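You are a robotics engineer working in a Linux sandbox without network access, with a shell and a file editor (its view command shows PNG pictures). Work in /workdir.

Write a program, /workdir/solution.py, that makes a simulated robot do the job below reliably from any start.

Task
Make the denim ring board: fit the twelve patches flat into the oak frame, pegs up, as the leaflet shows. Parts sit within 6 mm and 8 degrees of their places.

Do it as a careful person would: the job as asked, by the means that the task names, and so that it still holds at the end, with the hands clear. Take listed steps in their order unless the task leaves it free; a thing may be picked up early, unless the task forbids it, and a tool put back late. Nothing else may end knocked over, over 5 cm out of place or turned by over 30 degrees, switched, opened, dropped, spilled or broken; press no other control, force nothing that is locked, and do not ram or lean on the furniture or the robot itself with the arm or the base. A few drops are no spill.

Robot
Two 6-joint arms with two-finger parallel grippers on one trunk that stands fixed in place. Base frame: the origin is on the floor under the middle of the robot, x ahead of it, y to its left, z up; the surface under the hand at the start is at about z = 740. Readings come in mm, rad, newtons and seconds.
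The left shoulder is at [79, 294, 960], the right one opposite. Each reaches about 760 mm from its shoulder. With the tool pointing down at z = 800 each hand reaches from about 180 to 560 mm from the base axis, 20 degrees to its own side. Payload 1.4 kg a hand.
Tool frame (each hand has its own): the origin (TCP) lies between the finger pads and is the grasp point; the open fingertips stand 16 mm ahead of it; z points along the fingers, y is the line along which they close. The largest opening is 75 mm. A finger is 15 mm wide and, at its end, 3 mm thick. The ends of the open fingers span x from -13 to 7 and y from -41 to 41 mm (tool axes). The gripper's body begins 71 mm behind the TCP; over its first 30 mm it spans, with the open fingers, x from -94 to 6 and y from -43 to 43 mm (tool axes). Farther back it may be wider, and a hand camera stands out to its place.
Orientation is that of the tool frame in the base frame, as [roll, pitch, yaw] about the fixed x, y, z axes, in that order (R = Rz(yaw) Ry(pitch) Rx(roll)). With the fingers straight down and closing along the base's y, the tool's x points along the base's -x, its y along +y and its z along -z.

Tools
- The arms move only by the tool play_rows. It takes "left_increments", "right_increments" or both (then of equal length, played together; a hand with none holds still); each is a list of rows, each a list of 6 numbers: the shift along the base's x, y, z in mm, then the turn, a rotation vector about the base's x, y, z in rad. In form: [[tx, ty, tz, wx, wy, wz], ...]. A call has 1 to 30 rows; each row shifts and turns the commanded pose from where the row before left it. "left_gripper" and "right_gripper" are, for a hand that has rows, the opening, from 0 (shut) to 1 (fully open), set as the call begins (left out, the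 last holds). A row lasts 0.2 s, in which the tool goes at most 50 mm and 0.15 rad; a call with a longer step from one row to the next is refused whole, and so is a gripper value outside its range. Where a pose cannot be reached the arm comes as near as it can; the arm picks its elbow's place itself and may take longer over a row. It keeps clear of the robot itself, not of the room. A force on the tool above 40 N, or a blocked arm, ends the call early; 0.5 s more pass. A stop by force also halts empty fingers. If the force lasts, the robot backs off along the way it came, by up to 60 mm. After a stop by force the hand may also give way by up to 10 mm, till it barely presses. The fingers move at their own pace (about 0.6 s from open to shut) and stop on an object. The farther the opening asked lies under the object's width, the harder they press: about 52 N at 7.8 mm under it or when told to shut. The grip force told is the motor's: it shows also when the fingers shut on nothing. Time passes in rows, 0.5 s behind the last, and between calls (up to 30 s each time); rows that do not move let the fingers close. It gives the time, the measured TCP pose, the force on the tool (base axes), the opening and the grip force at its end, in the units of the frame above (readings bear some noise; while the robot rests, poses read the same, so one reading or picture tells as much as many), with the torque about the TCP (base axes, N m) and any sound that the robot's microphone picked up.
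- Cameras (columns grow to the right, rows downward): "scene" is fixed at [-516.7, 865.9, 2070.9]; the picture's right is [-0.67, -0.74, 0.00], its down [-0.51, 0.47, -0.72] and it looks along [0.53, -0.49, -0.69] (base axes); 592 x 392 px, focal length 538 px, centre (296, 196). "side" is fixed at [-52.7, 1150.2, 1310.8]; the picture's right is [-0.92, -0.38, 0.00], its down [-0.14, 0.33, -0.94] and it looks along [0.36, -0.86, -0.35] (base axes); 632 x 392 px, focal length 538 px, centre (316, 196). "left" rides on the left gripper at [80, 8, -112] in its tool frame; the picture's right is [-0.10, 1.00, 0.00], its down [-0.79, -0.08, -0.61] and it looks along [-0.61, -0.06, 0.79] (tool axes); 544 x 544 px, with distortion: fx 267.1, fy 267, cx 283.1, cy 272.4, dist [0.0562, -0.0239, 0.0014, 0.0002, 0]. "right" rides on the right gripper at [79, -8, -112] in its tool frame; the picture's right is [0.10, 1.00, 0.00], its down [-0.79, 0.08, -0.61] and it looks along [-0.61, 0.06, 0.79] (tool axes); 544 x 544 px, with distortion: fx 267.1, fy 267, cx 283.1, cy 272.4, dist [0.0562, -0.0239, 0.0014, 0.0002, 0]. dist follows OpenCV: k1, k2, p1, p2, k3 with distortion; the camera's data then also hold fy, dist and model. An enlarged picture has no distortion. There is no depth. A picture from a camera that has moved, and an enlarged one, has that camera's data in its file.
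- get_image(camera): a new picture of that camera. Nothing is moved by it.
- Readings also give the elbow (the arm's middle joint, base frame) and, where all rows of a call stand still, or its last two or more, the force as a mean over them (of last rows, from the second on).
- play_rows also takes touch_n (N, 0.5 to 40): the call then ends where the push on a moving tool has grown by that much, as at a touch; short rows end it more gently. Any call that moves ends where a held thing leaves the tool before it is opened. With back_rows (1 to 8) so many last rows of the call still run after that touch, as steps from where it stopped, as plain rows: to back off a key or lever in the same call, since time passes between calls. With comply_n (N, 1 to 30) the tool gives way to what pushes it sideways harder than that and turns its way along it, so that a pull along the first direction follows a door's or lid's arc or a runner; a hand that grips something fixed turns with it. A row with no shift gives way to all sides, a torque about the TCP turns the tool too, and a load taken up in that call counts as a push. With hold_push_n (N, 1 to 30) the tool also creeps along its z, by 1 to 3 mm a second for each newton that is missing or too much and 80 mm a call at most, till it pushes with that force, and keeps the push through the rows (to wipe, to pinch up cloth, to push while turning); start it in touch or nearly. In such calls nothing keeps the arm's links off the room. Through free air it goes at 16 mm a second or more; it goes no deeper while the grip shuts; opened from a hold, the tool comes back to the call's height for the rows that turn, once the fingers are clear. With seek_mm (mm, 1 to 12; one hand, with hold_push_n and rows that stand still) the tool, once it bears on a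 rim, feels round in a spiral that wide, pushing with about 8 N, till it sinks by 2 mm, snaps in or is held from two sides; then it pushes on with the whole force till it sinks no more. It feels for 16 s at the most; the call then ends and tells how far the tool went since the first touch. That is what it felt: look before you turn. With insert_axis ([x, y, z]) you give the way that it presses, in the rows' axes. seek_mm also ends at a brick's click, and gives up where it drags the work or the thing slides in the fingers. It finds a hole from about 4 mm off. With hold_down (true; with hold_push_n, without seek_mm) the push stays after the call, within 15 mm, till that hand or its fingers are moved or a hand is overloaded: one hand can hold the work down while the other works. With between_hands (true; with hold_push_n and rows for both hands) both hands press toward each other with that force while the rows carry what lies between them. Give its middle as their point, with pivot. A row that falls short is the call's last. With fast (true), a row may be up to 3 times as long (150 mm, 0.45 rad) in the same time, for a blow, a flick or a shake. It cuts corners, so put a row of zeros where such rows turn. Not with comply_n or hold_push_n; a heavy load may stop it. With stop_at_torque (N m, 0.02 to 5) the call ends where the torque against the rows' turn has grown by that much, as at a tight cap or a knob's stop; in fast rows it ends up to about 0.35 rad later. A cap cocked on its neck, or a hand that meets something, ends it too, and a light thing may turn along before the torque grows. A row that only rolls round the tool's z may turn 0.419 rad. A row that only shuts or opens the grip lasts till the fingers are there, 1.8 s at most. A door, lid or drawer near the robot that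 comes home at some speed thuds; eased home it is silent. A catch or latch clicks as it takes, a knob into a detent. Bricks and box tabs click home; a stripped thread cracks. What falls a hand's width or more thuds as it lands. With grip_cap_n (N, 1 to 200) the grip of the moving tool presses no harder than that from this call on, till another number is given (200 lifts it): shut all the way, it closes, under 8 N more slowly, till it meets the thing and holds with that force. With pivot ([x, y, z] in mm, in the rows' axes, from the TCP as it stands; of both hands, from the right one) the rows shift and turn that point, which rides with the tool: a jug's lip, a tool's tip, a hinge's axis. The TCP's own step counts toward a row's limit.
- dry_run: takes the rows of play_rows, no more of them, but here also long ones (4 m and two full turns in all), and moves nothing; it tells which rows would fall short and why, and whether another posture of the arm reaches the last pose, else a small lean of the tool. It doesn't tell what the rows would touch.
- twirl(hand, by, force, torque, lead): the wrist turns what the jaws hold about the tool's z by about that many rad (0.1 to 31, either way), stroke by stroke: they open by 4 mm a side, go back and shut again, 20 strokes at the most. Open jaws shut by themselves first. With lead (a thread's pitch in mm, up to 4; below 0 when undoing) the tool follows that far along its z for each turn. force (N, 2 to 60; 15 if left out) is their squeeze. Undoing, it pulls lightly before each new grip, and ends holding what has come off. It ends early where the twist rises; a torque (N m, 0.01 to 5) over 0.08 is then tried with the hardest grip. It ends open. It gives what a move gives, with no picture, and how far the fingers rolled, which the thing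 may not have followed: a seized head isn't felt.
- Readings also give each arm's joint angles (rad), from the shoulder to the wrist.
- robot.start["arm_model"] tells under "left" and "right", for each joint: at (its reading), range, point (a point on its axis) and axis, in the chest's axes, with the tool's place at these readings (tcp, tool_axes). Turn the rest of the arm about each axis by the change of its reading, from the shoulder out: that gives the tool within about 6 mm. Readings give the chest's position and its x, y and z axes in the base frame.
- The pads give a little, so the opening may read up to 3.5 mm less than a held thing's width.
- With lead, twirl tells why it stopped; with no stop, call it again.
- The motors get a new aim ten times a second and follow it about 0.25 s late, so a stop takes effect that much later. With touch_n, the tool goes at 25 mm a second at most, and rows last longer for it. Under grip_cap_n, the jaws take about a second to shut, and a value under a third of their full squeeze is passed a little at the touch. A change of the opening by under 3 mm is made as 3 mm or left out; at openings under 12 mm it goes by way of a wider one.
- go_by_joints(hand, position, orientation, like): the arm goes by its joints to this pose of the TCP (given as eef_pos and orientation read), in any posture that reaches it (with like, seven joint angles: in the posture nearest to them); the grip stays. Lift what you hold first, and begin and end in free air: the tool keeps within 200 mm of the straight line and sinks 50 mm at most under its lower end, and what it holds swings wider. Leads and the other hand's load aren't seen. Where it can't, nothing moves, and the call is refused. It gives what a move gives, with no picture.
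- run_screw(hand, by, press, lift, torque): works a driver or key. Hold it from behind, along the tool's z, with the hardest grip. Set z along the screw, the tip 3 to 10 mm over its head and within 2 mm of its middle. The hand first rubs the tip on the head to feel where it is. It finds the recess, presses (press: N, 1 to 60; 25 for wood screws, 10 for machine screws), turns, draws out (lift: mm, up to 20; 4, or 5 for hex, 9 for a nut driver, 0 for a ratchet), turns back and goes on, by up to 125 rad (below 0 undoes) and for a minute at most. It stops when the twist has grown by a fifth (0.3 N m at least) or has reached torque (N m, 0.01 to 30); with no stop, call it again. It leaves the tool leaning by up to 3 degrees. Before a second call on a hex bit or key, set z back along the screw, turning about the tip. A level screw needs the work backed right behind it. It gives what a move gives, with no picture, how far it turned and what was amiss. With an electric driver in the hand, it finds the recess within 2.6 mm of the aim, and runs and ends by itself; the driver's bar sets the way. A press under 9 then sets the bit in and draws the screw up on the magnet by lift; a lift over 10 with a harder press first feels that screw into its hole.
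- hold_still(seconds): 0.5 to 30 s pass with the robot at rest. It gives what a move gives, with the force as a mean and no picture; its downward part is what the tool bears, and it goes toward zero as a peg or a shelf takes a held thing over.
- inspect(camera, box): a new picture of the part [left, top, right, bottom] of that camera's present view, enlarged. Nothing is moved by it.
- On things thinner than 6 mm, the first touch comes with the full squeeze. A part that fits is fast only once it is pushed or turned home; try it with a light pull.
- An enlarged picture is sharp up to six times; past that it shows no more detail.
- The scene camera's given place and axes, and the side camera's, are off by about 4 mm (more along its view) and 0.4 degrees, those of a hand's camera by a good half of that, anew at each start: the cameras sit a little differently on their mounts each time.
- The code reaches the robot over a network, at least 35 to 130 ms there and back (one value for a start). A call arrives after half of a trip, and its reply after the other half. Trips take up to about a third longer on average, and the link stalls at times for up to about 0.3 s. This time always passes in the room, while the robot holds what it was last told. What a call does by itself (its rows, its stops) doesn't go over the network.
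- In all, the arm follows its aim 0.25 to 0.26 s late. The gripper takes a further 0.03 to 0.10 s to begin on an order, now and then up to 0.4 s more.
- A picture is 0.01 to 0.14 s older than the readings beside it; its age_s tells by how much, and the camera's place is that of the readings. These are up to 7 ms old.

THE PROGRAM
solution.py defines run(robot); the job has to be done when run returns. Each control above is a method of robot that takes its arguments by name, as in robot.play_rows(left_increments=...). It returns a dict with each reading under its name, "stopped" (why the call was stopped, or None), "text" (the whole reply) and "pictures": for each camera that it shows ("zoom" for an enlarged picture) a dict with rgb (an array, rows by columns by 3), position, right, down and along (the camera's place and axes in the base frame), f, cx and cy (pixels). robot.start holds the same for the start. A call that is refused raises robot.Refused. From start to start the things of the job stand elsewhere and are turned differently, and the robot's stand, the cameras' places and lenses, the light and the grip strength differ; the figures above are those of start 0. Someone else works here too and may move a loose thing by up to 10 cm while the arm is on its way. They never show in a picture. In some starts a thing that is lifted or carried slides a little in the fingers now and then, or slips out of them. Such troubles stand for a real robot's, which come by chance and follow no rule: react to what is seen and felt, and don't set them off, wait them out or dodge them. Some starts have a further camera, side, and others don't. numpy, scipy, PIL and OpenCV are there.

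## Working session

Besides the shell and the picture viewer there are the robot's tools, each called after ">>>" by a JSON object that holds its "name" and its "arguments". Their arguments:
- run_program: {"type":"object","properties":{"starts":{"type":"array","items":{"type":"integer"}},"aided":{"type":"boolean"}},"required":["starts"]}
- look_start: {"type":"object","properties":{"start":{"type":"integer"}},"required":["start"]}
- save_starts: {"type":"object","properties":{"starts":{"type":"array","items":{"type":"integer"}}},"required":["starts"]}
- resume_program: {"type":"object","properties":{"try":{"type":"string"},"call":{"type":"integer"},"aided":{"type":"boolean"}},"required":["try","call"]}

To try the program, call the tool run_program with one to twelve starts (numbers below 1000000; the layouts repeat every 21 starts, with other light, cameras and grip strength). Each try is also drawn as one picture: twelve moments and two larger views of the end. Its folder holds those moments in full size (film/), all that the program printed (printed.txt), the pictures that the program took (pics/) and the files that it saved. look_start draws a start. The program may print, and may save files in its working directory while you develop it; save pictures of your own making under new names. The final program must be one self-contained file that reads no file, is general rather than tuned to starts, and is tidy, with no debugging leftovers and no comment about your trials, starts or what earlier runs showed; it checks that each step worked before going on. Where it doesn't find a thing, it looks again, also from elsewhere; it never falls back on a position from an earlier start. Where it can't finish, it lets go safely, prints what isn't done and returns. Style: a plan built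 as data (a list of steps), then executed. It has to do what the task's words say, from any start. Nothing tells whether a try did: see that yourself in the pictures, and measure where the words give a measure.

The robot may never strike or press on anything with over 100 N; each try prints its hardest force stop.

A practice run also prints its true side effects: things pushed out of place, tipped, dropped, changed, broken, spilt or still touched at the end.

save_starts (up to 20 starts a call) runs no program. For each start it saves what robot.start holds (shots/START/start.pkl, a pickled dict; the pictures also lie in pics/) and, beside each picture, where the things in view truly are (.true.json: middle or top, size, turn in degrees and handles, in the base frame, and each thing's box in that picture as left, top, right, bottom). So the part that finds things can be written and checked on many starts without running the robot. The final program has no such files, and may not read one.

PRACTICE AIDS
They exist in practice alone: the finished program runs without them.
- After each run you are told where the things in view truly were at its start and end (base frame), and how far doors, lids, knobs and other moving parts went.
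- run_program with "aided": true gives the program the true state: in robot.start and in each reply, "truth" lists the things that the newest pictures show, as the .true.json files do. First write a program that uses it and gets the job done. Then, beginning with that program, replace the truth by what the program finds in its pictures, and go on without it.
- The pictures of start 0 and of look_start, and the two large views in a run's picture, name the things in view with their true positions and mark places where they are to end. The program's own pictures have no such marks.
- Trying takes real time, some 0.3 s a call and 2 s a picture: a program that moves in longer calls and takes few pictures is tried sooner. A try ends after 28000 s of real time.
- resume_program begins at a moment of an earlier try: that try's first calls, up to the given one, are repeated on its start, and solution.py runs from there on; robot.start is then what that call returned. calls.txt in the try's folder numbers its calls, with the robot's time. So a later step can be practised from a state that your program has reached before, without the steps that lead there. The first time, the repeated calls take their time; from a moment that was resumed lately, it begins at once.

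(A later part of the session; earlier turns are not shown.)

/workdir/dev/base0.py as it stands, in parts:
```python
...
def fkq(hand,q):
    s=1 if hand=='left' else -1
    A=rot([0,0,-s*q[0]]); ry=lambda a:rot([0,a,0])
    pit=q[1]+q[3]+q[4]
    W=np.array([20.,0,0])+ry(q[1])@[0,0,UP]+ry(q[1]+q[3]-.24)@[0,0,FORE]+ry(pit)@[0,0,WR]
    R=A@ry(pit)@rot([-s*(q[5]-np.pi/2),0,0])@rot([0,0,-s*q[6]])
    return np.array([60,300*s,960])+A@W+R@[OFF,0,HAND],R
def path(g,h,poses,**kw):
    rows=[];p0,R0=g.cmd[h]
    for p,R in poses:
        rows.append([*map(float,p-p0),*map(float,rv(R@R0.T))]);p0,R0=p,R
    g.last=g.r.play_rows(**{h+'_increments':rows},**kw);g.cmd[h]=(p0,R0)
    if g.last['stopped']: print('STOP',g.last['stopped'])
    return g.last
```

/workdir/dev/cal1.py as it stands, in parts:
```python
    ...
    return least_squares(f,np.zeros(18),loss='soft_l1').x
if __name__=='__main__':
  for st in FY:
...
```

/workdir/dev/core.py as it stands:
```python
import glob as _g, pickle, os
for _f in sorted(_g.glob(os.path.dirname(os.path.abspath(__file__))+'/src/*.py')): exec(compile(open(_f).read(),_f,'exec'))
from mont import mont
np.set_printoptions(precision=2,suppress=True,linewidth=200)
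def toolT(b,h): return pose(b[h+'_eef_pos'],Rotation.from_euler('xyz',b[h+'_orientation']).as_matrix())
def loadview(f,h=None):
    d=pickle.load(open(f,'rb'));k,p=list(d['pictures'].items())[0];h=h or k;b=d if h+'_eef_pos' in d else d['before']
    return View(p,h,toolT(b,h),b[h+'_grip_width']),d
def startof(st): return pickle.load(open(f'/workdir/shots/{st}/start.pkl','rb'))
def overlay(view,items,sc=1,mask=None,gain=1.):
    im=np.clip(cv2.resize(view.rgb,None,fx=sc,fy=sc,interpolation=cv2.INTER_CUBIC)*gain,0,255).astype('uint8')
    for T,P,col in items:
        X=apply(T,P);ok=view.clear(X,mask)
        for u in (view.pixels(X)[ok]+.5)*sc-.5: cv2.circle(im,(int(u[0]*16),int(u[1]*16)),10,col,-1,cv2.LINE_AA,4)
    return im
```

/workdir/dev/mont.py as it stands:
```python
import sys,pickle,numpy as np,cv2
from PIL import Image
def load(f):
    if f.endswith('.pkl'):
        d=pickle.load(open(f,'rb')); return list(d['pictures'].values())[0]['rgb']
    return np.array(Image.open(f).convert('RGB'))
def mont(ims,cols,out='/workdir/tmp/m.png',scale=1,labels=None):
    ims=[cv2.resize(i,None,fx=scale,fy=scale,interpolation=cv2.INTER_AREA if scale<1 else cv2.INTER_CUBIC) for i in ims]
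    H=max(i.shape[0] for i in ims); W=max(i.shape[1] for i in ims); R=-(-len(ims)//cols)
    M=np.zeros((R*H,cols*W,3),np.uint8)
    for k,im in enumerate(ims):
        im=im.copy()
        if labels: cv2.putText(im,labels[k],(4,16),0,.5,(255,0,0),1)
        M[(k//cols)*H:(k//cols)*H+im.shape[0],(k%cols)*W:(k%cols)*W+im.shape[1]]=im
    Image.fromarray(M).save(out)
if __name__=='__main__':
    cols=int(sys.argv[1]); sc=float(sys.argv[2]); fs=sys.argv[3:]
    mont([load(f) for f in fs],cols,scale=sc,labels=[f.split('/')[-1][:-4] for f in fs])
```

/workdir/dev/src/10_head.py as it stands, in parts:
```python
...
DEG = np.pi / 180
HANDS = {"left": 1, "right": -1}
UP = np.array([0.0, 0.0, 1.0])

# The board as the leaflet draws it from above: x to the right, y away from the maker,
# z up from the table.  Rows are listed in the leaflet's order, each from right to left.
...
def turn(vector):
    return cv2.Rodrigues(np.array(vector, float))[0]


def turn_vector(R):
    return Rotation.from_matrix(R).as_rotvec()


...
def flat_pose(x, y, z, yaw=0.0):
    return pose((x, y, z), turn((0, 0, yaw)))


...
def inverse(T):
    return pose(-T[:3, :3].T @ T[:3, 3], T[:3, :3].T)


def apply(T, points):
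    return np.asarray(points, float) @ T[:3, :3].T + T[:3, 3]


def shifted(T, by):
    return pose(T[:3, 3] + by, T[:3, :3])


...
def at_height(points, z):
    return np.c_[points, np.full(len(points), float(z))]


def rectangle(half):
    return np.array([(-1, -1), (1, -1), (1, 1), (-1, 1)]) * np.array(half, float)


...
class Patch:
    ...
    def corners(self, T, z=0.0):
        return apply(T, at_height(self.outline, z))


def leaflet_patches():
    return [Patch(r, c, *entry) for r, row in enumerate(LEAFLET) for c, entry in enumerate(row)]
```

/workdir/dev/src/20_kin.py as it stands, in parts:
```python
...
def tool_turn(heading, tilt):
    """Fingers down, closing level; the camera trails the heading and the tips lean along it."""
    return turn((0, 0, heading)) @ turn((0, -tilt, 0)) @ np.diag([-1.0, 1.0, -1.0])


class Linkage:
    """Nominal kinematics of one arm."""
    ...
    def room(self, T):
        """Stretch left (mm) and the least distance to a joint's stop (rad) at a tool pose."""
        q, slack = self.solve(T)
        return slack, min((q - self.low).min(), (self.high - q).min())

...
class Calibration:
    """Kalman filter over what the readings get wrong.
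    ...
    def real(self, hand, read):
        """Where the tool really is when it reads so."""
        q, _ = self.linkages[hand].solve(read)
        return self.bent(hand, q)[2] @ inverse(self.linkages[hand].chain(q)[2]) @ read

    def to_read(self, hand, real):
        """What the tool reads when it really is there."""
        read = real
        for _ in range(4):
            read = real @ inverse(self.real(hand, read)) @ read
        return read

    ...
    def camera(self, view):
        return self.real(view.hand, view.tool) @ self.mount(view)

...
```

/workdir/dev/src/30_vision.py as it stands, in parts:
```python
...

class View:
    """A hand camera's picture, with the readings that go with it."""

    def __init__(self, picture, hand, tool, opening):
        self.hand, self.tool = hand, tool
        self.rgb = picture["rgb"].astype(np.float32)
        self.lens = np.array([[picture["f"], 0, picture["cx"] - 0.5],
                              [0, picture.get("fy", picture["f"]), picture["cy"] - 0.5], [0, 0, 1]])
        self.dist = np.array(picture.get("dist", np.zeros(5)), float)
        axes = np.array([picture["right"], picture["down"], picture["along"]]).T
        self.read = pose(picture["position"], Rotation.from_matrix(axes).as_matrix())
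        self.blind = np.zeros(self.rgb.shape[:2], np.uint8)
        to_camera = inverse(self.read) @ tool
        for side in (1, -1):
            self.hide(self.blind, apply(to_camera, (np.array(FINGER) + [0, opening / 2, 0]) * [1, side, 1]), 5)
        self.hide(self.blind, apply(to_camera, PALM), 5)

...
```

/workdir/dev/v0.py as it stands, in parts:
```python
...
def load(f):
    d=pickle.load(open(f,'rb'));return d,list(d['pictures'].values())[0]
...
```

View /workdir/tmp/m.png

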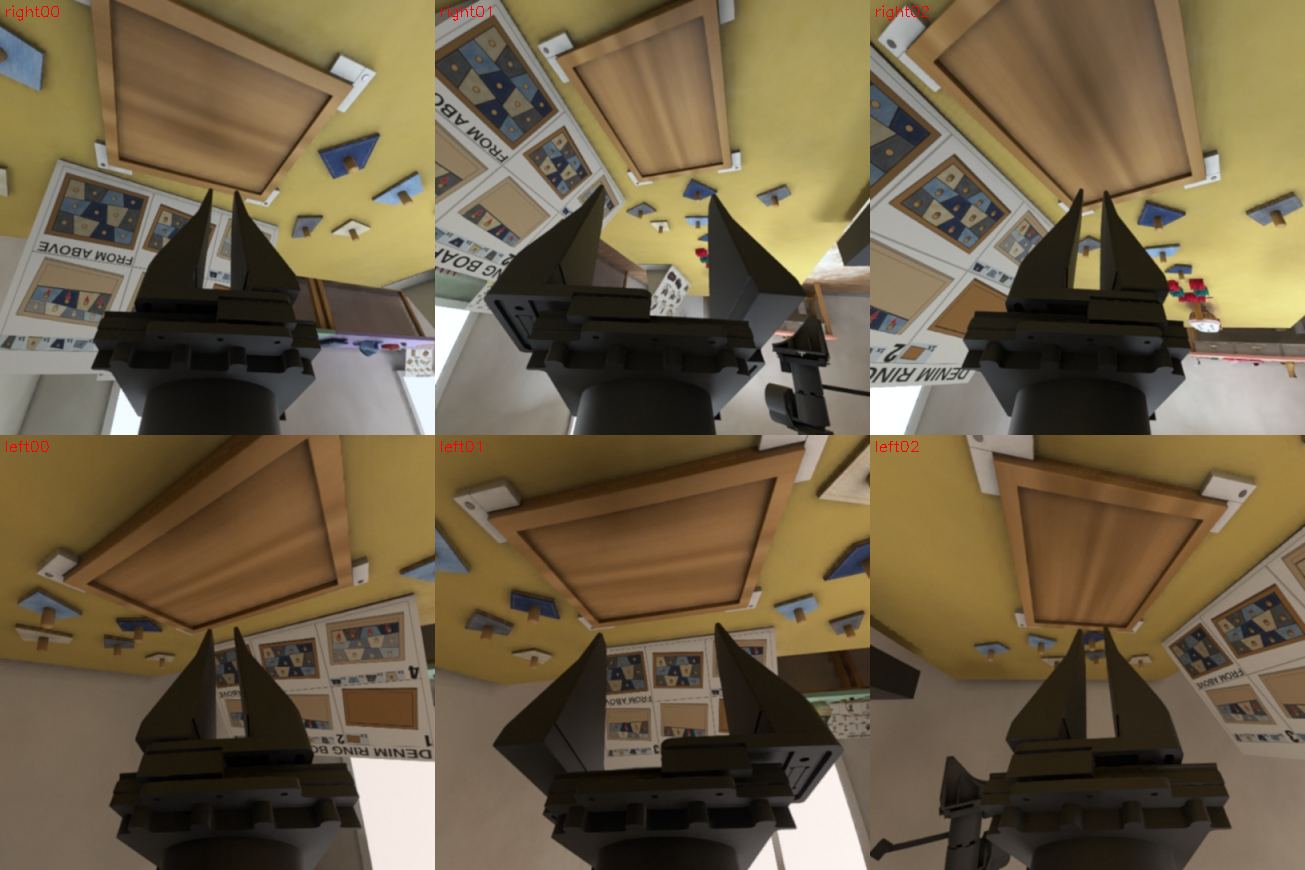

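```bash
cd /workdir/dev && cat > lay.py <<'E'
from core import *
import json
ORDER=[11,10,9,8,7,6,5,4,3,2,1,0]  # my index -> truth index
def truth(st):
    best={}
    for f in sorted(_g.glob(f'/workdir/shots/{st}/pics/*.true.json')):
        for t in json.load(open(f))['things']: best[(t['name'],tuple(t['size']))]=t
    return list(best.values())
SIZES=[(69,47),(77,54),(71,58),(57,63),(53,84),(69,76),(79,67),(77,56),(67,52),(75,56),(79,62),(57,65)]
def true_poses(things,P):
    out={}
    for t in things:
        if 'denim patch' not in t['name']: continue
        k=int(np.argmin([abs(t['size'][0]-a)+abs(t['size'][1]-b) for a,b in SIZES])); p=P[11-k]
        mid=(p.outline.min(0)+p.outline.max(0))/2
        out[11-k]=flat_pose(*t['centre'][:2],t['foot_top_z'][0],t['yaw']*DEG)@flat_pose(*-mid,0)
    return out
if __name__=='__main__':
    import glob as _g
    P=leaflet_patches();ims=[]
    for st in range(20):
        T=truth(st);im=np.full((270,330,3),255,np.uint8)
        px=lambda q:np.int32(np.c_[(620-np.array(q)[:,1])/4,(1000-np.array(q)[:,0])/4+20])
        tp=true_poses(T,P)
        for t in T:
            if 'denim patch' in t['name']: continue
            cv2.polylines(im,[px(apply(flat_pose(*t['centre'],t['yaw']*DEG),at_height(rectangle(np.array(t['size'][:2])/2),0)))],True,(150,80,0),1)
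        for i,M in tp.items():
            r=min(np.hypot(M[0,3]-60,M[1,3]-300*s) for s in(1,-1))
            cv2.fillPoly(im,[px(P[i].corners(M))],(255,0,0) if r>700 else (255,160,0) if r>640 else (90,120,200))
            cv2.putText(im,str(i),tuple(px([M[:2,3]])[0]+[-5,4]),0,.33,(0,0,0),1)
        for s in(1,-1): cv2.circle(im,tuple(px([[60,300*s]])[0]),3,(0,0,0),-1)
        cv2.putText(im,f'{st} n={len(tp)}',(3,14),0,.5,(0,0,0),1);cv2.rectangle(im,(0,0),(329,269),(0,0,0));ims.append(im)
    mont(ims,5)
E
sed -i 's/^import json/import json,glob as _g/' lay.py; python3 lay.py
```

```text
(no output)
```

View /workdir/tmp/m.png

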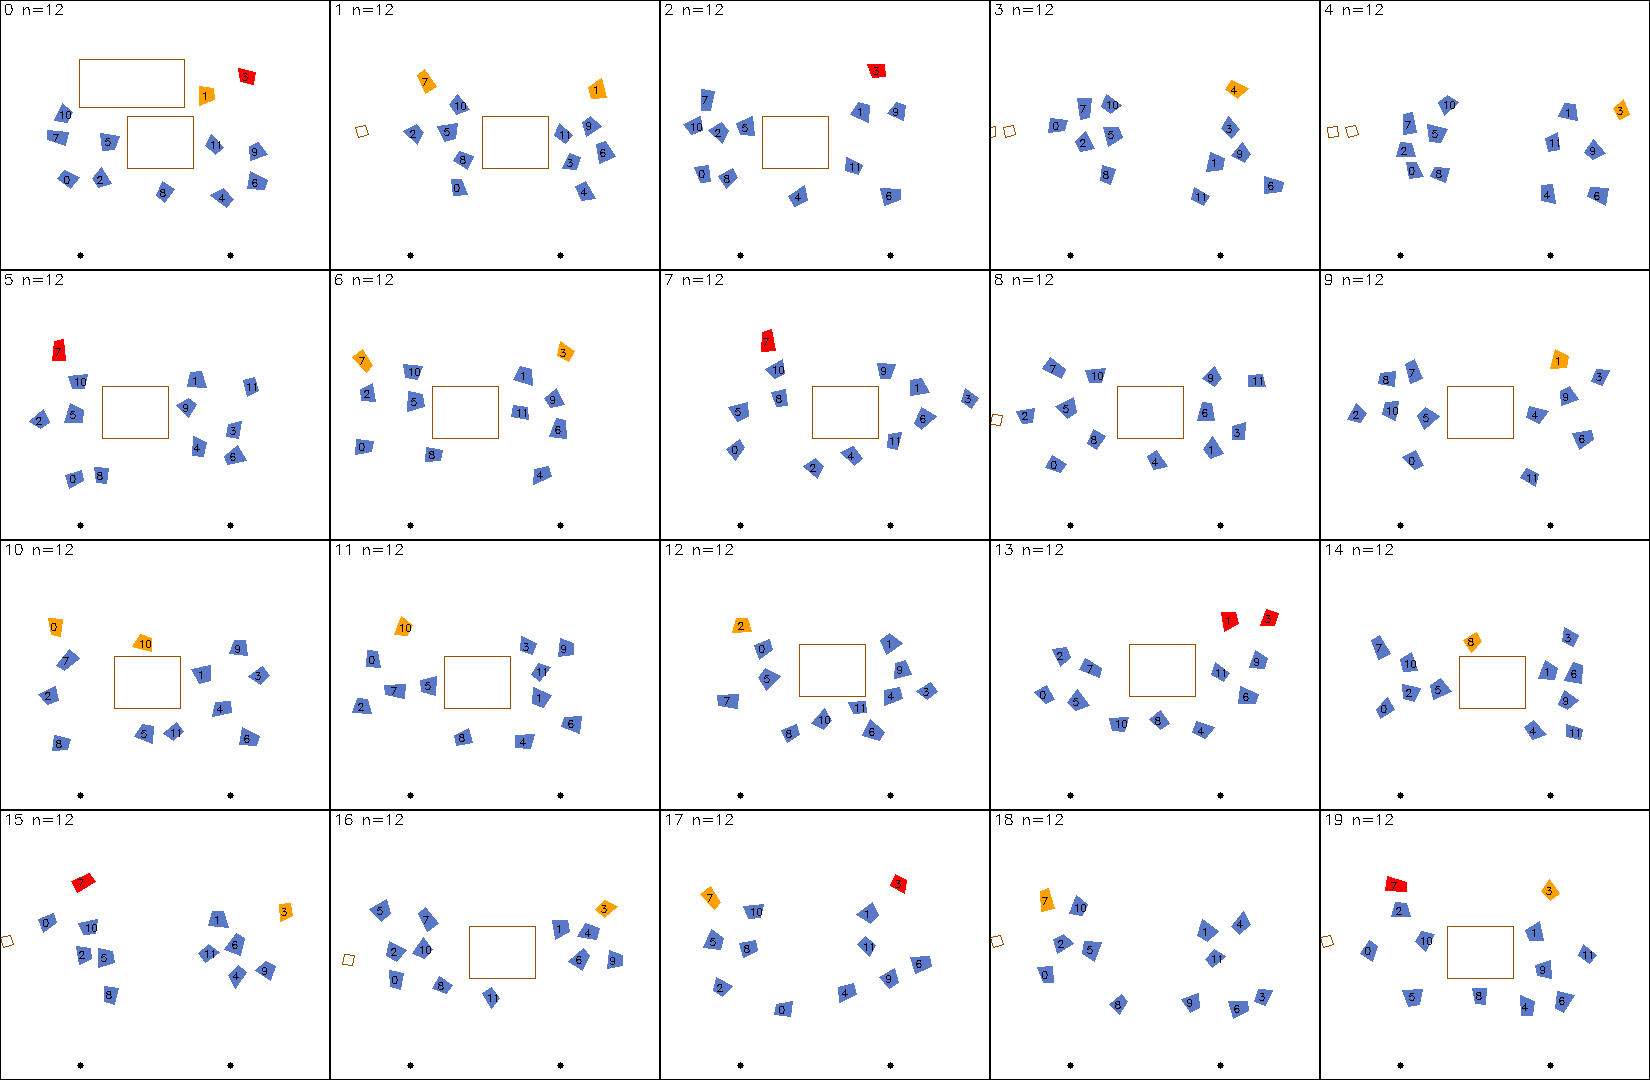

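```bash
cd /workdir && grep -l leaflet shots/*/pics/*.true.json | head -20; grep -h -o '"name": "leaflet"[^}]*' shots/*/pics/*.true.json | cut -c1-110 | sort -u; python3 dev/mont.py 4 0.66 shots/{2,7,10,13,14,15,17,19,5,1,11,12}/pics/000_scene.png
```

```text
shots/0/pics/000_left.true.json
shots/0/pics/000_right.true.json
shots/0/pics/000_scene.true.json
shots/0/pics/000_side.true.json
"name": "leaflet", "centre": [746.0, 93.0, 873.0], "size": [420.0, 193.0, 265.0], "yaw": -90.0, "tilt": 0, "fo
```

View /workdir/tmp/m.png

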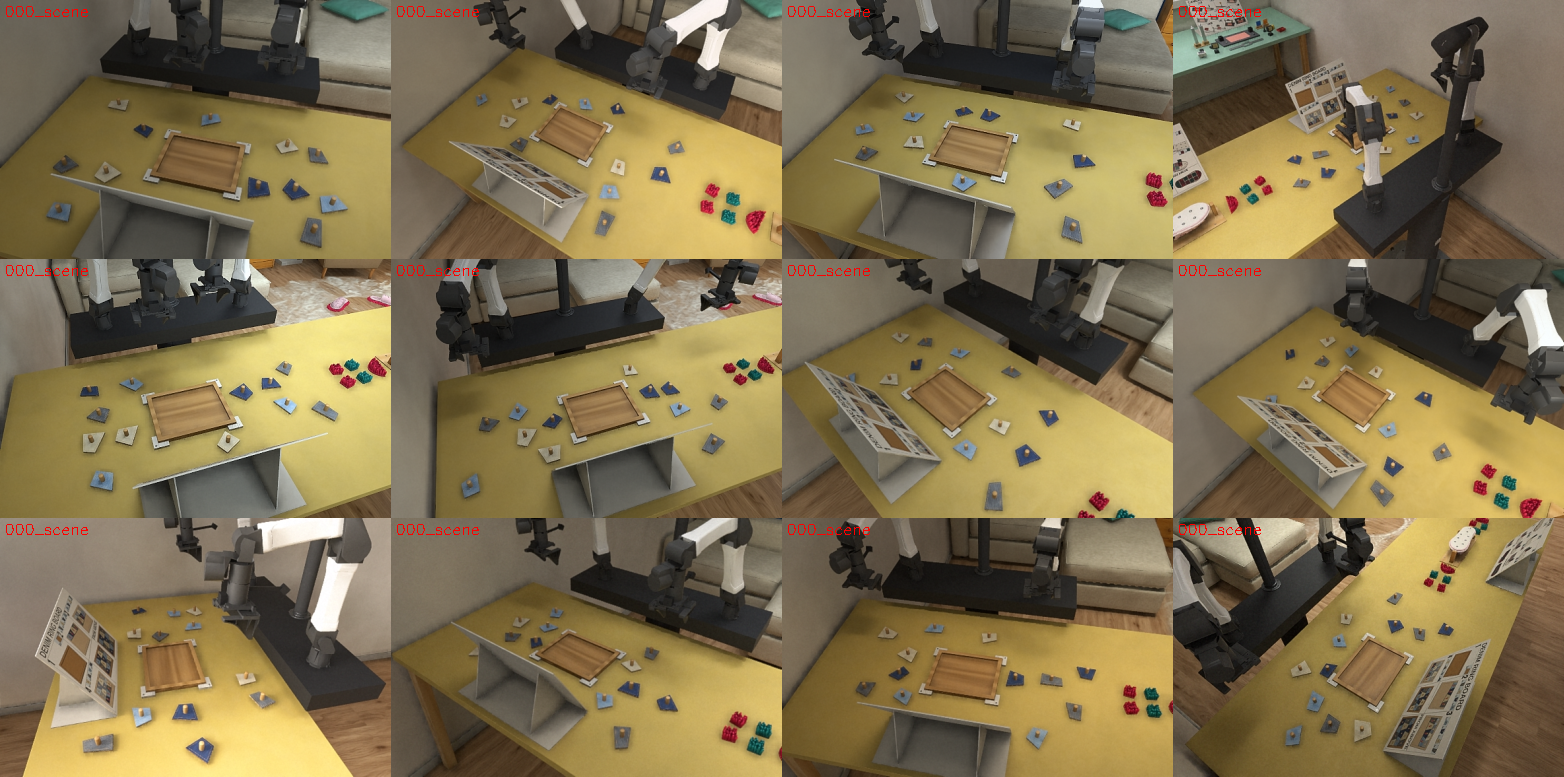

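```bash
cd /workdir/dev && cat > /tmp/h.py <<'E'
import pickle,numpy as np
np.set_printoptions(precision=2,suppress=True,linewidth=220)
log=pickle.load(open('/workdir/runs/005_start9/log.pk','rb'))
import sys;sys.path.insert(0,'/workdir/dev')
from base0 import fkq
for tag in ('j0','j1','j3','j4'):
    j=int(tag[1]);print(tag,'cmd',np.array([np.degrees(q[j]-log[0][1][j]) for t,q,r in log if t==tag]));
    for jj in (0,1,3,4): print('  err',jj,np.array([np.degrees(r['left_joint angles'][jj]-q[jj]) for t,q,r in log if t==tag]))
for tag in ('wait','plain','d1','d2'):
    print(tag);print(np.array([np.array(r['left_eef_pos'])-fkq('left',q)[0] for t,q,r in log if t==tag]).T)
E
python3 /tmp/h.py; head -20 ../runs/005_start9/calls.txt | cut -c1-200; cat ../runs/005_start9/pics/000_left.json; df -h /workdir | tail -1
```

```text
j0 cmd [ 0.12  0.24  0.36  0.48  0.6   0.72  0.84  0.96  0.84  0.72  0.6   0.48  0.36  0.24  0.12  0.   -0.12 -0.24 -0.36 -0.48 -0.36 -0.24 -0.12  0.  ]
  err 0 [-0.32 -0.15 -0.27 -0.28 -0.11 -0.11 -0.   -0.12 -0.   -0.11  0.01  0.01  0.13  0.19  0.2   0.2   0.15  0.16  0.28  0.28  0.28  0.04  0.04  0.03]
  err 1 [-0.54 -0.54 -0.54 -0.13 -0.25 -0.25 -0.25 -0.25 -0.25 -0.25 -0.13 -0.25 -0.13 -0.13 -0.25 -0.13 -0.13 -0.13 -0.13 -0.13 -0.13 -0.13 -0.13 -0.13]
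  err 3 [ 0.25  0.42  0.42  0.02  0.02  0.02 -0.04  0.02  0.02  0.02  0.02 -0.27 -0.27 -0.27 -0.44 -0.44 -0.44 -0.44 -0.44 -0.04 -0.04  0.13  0.02 -0.15]
  err 4 [ 0.16  0.04  0.04  0.04  0.04  0.16  0.16  0.04  0.04 -0.07  0.04  0.16  0.16  0.16  0.62  0.56  0.62  0.45  0.45  0.22  0.22  0.16  0.22  0.33]
j1 cmd [ 0.12  0.24  0.36  0.48  0.6   0.72  0.84  0.96  0.84  0.72  0.6   0.48  0.36  0.24  0.12  0.   -0.12 -0.24 -0.36 -0.48 -0.36 -0.24 -0.12  0.  ]
  err 0 [ 0.03 -0.08  0.03  0.09  0.03  0.03  0.03 -0.08  0.03  0.09 -0.08  0.03  0.09  0.03  0.09  0.03  0.03  0.03  0.09  0.09  0.03  0.03  0.03  0.03]
  err 1 [-0.25 -0.26 -0.09 -0.33 -0.22 -0.05 -0.17  0.11  0.34  0.46  0.47  0.7   0.59  0.71  0.83  0.78  0.9   0.91  0.91  0.86  0.51  0.22  0.21  0.09]
  err 3 [-0.15 -0.15 -0.38 -0.38 -0.38 -0.44 -0.44 -0.84 -0.79 -0.96 -1.19 -1.24 -0.79 -0.79 -0.96 -0.67 -0.67 -0.67 -0.96 -1.19 -0.56 -0.04 -0.67 -0.67]
  err 4 [ 0.22 -0.07  0.33  0.33  0.33  0.33  0.33  0.62  0.56  0.73  0.85  0.96  0.56  0.56  0.62  0.33  0.56  0.62  0.96  0.85  0.56  0.16  0.62  0.62]
j3 cmd [ 0.12  0.24  0.36  0.48  0.6   0.72  0.84  0.96  0.84  0.72  0.6   0.48  0.36  0.24  0.12  0.   -0.12 -0.24 -0.36 -0.48 -0.36 -0.24 -0.12  0.  ]
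  err 0 [ 0.03  0.03  0.03 -0.2   0.03  0.03  0.03  0.03  0.03  0.03  0.03  0.03  0.03  0.03  0.03  0.03  0.09  0.09  0.03  0.09 -0.08 -0.08  0.03  0.09]
  err 1 [-0.02  0.09  0.09  0.09  0.09 -0.02 -0.02 -0.02 -0.02 -0.02 -0.02  0.09  0.09 -0.02  0.09  0.09  0.09  0.09  0.09 -0.02  0.09  0.09  0.09  0.09]
  err 3 [-0.56 -0.28  0.06  0.28  0.16  0.1  -0.08 -0.31 -0.19 -0.3  -0.64 -0.52 -0.4  -0.8  -0.68 -0.56 -0.55 -0.43 -0.31 -0.36 -0.08  0.09 -0.03 -0.15]
  err 4 [ 0.33  0.22 -0.07 -0.18  0.16  0.16  0.22  0.33  0.33  0.45  0.62  0.62  0.62  0.62  0.62  0.56  0.56  0.56  0.56  0.33  0.16  0.04  0.04  0.04]
j4 cmd [ 0.2  0.4  0.6  0.8  1.   1.2  1.4  1.6  1.4  1.2  1.   0.8  0.6  0.4  0.2  0.  -0.2 -0.4 -0.6 -0.8 -0.6 -0.4 -0.2  0. ]
  err 0 [ 0.09  0.09  0.03  0.09  0.03  0.03  0.03  0.03  0.03  0.03  0.09  0.09 -0.08  0.03  0.2   0.03  0.2   0.03  0.09  0.03  0.09  0.09  0.03  0.03]
  err 1 [0.09 0.09 0.09 0.09 0.09 0.09 0.09 0.09 0.09 0.09 0.09 0.09 0.27 0.27 0.38 0.38 0.38 0.27 0.38 0.27 0.27 0.27 0.27 0.27]
  err 3 [ 0.13 -0.04  0.25  0.13  0.13 -0.27 -0.27 -0.56 -0.56 -0.56 -0.38 -0.44 -1.19 -1.19 -1.07 -1.07 -0.44 -1.19 -1.19 -0.38 -0.38 -0.38  0.02 -0.04]
  err 4 [-0.16  0.05 -0.27 -0.18 -0.38  0.16 -0.04  0.33  0.53  0.73  0.42  0.62  1.05  1.13  0.82  1.02  0.36  0.96  1.05  0.33  0.36  0.22 -0.04  0.16]
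wait
[[ 0.3  0.3]
 [-1.1 -1.1]
 [ 1.1  1.1]]
plain
[[ 0.43  1.03 -0.38 -0.72 -1.17  1.1  -1.24  1.04 -1.39  0.95]
 [-2.2  -0.86 -0.03  0.53 -1.75  0.4   1.43  0.24  0.88  2.01]
 [ 2.34  2.6  -3.52 -3.1   2.25  2.86 -5.36  3.46 -3.9   2.97]]
d1
[[-0.54  0.71  0.63 -0.86 -1.29  0.55 -0.24  0.4   0.32 -0.89]
 [-0.44 -0.54 -0.74 -1.61 -0.58 -0.57 -1.1   0.31 -0.76 -0.47]
 [-0.47  2.07  2.16  2.34 -0.85 -0.78 -0.78  0.94  1.46 -0.06]]
d2
[[-0.32 -0.06 -1.63 -1.04 -0.24  0.01 -1.43 -0.35 -1.71 -1.19]
 [-0.24 -0.22 -0.75 -0.2  -0.91 -0.81 -0.35 -1.86 -1.23 -0.72]
 [-0.56  1.6  -2.45 -1.36  1.73  1.13 -3.09  0.37 -0.85 -1.1 ]]
1 3.6 s play_rows
2 6.3 s play_rows
3 7.3 s play_rows
4 8.2 s play_rows
5 8.9 s play_rows
6 9.7 s play_rows
7 10.4 s play_rows
8 11.2 s play_rows
9 11.9 s play_rows
10 12.7 s play_rows
11 13.5 s play_rows
12 14.3 s play_rows
13 15.1 s play_rows
14 15.8 s play_rows
15 16.6 s play_rows
16 17.3 s play_rows
17 18.1 s play_rows
18 18.9 s play_rows
19 19.6 s play_rows
20 20.4 s play_rows
{"position": [236.0, 245.4, 1121.5], "right": [0.0947, 0.9955, 0.0048], "down": [0.7857, -0.0777, 0.6137], "along": [0.6113, -0.0544, -0.7896], "f": 267.1, "cx": 283.1, "cy": 272.4, "fy": 267.0, "dist": [0.0562, -0.0239, 0.0014, 0.0002, 0], "model": "radial", "age_s": 0.13}/dev/vda        252G  1.8G   80G   3% /
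```

```bash
cd /workdir/dev && cat > src/40_arm.py <<'E'


# ---------------------------------------------------------------- moving

def heading_of(T):
    return np.arctan2(-T[0, 1], T[1, 1])


def between(A, B, step):
    """Poses from A to B, a row apart.  The heading never passes the way back to the robot."""
    a, b = heading_of(A), heading_of(B)
    lean = turn((0, 0, -a)) @ A[:3, :3]
    rest = turn_vector(turn((0, 0, -b)) @ B[:3, :3] @ lean.T)
    way = B[:3, 3] - A[:3, 3]
    rows = max(1, int(np.ceil(max(np.linalg.norm(way) / step, np.hypot(b - a, np.linalg.norm(rest)) / 0.12))))
    return [pose(A[:3, 3] + s * way, turn((0, 0, a + s * (b - a))) @ turn(s * rest) @ lean)
            for s in np.arange(1, rows + 1) / rows]


def offset(A, B):
    """The shift and the turn, both in the base's axes, that take pose A to pose B."""
    return np.r_[B[:3, 3] - A[:3, 3], turn_vector(B[:3, :3] @ A[:3, :3].T)]


def moved(T, six):
    return pose(T[:3, 3] + six[:3], turn(six[3:]) @ T[:3, :3])


class Arm:
    """One arm and its camera.  Poses handed in and out are real ones, not readings."""

    def __init__(self, robot, hand, calibration):
        self.robot, self.hand, self.calibration = robot, hand, calibration
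        self.side, self.linkage = HANDS[hand], calibration.linkages[hand]
        self.note(robot.start)
        self.command = self.read
        self.lead = np.zeros(6)
        self.mount = inverse(self.read) @ camera_pose(robot.start["pictures"][hand])

    def note(self, reply):
        angles = reply[f"{self.hand}_orientation"]
        self.read = pose(reply[f"{self.hand}_eef_pos"], Rotation.from_euler("xyz", angles).as_matrix())
        self.opening = reply[f"{self.hand}_grip_width"]

    @property
    def pose(self):
        return self.calibration.real(self.hand, self.read)

    def play(self, commands, opening=None, **options):
        """Send one row for each commanded pose.  Tells whether all of them ran."""
        if opening is not None:
            options[f"{self.hand}_gripper"] = opening / MAX_OPENING
        for first in range(0, len(commands), 30):
            chunk = commands[first:first + 30]
            rows = [offset(a, b).tolist() for a, b in zip([self.command] + chunk, chunk)]
            reply = self.robot.play_rows(**{f"{self.hand}_increments": rows}, **options)
            self.note(reply)
            self.command = self.read if reply["stopped"] else chunk[-1]
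            if reply["stopped"]:
                return False
        return True

    def move(self, *waypoints, step=35.0, **options):
        commands = [self.command]
        for T in waypoints:
            commands += between(commands[-1], moved(self.calibration.to_read(self.hand, T), self.lead), step)
        return self.play(commands[1:], **options)

    def look(self, box=None):
        if box is None:
            picture = self.robot.get_image(camera=self.hand)["pictures"][self.hand]
        else:
            picture = self.robot.inspect(camera=self.hand, box=box)["pictures"]["zoom"]
        return View(picture, self.hand, self.read, self.opening)
E
python3 - <<'E'
s=open('src/30_vision.py').read()
s=s.replace('''        axes = np.array([picture["right"], picture["down"], picture["along"]]).T
        self.read = pose(picture["position"], Rotation.from_matrix(axes).as_matrix())
''','''        self.read = camera_pose(picture)
''').replace('''class View:''','''def camera_pose(picture):
    axes = np.array([picture["right"], picture["down"], picture["along"]]).T
    return pose(picture["position"], Rotation.from_matrix(axes).as_matrix())


class View:''')
open('src/30_vision.py','w').write(s)
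s=open('src/10_head.py').read()
s=s.replace('UP = np.array([0.0, 0.0, 1.0])\n','UP = np.array([0.0, 0.0, 1.0])\nMAX_OPENING = 75.0\n')
open('src/10_head.py','w').write(s)
E
cat > hook.py <<'E'


# ======== dev hook
import pickle, time, traceback
np.set_printoptions(precision=2, suppress=True, linewidth=200)
class Tap:
    def __init__(s, r):
        s.r, s.start, s.Refused, s.log = r, r.start, r.Refused, []
        s.keep("start", {}, r.start)
    def keep(s, name, kw, rep):
        d = dict(rep); d["pictures"] = {k: {a: b for a, b in p.items() if a != "rgb"} for k, p in (rep.get("pictures") or {}).items()}
        s.log.append((name, kw, d)); s.last = rep
        if "truth" in rep: s.truth = rep["truth"]
    def __getattr__(s, name):
        def call(**kw):
            try: rep = getattr(s.r, name)(**kw)
            except s.Refused as e:
                s.log.append((name, kw, {"refused": str(e)})); raise
            s.keep(name, kw, rep); return rep
        return call
_run = run
def run(robot):
    global TAP
    TAP = Tap(robot); t0 = time.process_time()
    try: _run(TAP)
    except Exception: traceback.print_exc()
    finally:
        pickle.dump(TAP.log, open("log.pk", "wb")); print("calls", len(TAP.log) - 1, "cpu", round(time.process_time() - t0))
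E
cat > build.sh <<'E'
#!/bin/sh
# build.sh [extra files]: src + extras -> solution.py
cd /workdir/dev; cat src/*.py "$@" > ../solution.py; python3 -m py_compile ../solution.py && wc -l ../solution.py
E
chmod +x build.sh
cat > e5.py <<'E'

def vantage(point, heading, tilt, distance):
    R = tool_turn(heading, tilt)
    return pose(np.array(point) - R @ (np.array([80, 0, -112]) + distance * np.array([-0.3, 0, 0.954])), R)
def run(robot):
    cal = Calibration({h: Linkage(h, robot.start) for h in HANDS}, 740.)
    arms = [Arm(robot, h, cal) for h in HANDS]
    def S(a, x, y, z, hd, tl): return pose((x, a.side*y, z), tool_turn(a.side*hd*DEG, tl*DEG))
    for a in arms: a.move(S(a, 270, 430, 1000, 25, 0), opening=0)
    F = None
    for a in arms:
        for v in [(330,450,1030,35,10),(520,380,1000,10,20),(350,310,1040,0,8),(500,210,1000,-10,20),(380,120,1030,-20,10),(310,110,1020,-40,-5)]:
            T = S(a, *v); assert a.linkage.room(T)[0] > 5 and a.linkage.room(T)[1] > .05, (v, a.linkage.room(T))
            a.move(T); a.look()
            for t in robot.truth:
                if t['name'] == 'oak frame': F = np.array(t['centre'])
        rad = np.arctan2(*(F - a.linkage.base)[1::-1])
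        for dh, tl, d in [(0,10,400),(-50,20,360),(0,30,330),(45,20,360),(0,0,330)]:
            T = vantage(F, rad + dh*DEG, tl*DEG, d)
            if a.linkage.room(T)[0] > 5 and a.linkage.room(T)[1] > .05: a.move(T); a.look()
            else: print('skip', a.hand, dh, tl, a.linkage.room(T))
        a.move(S(a, 270, 430, 1000, 25, 0))
    a = arms[0]; rng = np.random.default_rng(0)
    base = pose(F + [30, 40, 90], tool_turn(-20*DEG, 25*DEG)); a.move(base)
    for mode in ('plain', 'side', 'slow'):
        E = []
        for n in range(6):
            T = shifted(base, np.r_[rng.uniform(-2, 2, 2), 0])
            if mode == 'plain': a.move(shifted(T, [0, 0, 8]), T, step=4)
            elif mode == 'side': a.move(shifted(T, [0, 5, 12]), shifted(T, [0, 0, 6]), T, step=4)
            else: a.move(shifted(T, [0, 5, 12]), shifted(T, [0, 0, 6]), T, step=1.5)
            e = offset(T, a.read); T2 = shifted(T, [0, 0, -9]); a.move(T2, step=1.5 if mode == 'slow' else 4); e2 = offset(T2, a.read)
            E.append(np.r_[e[:3], e[3:]/DEG, (e2-e)[:3]])
        print(mode, 'mean', np.mean(E, 0), '\n    sd', np.std(E, 0))
    a.move(S(a, 270, 430, 1000, 25, 0))
E
./build.sh e5.py hook.py
```

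```text
593 ../solution.py
```

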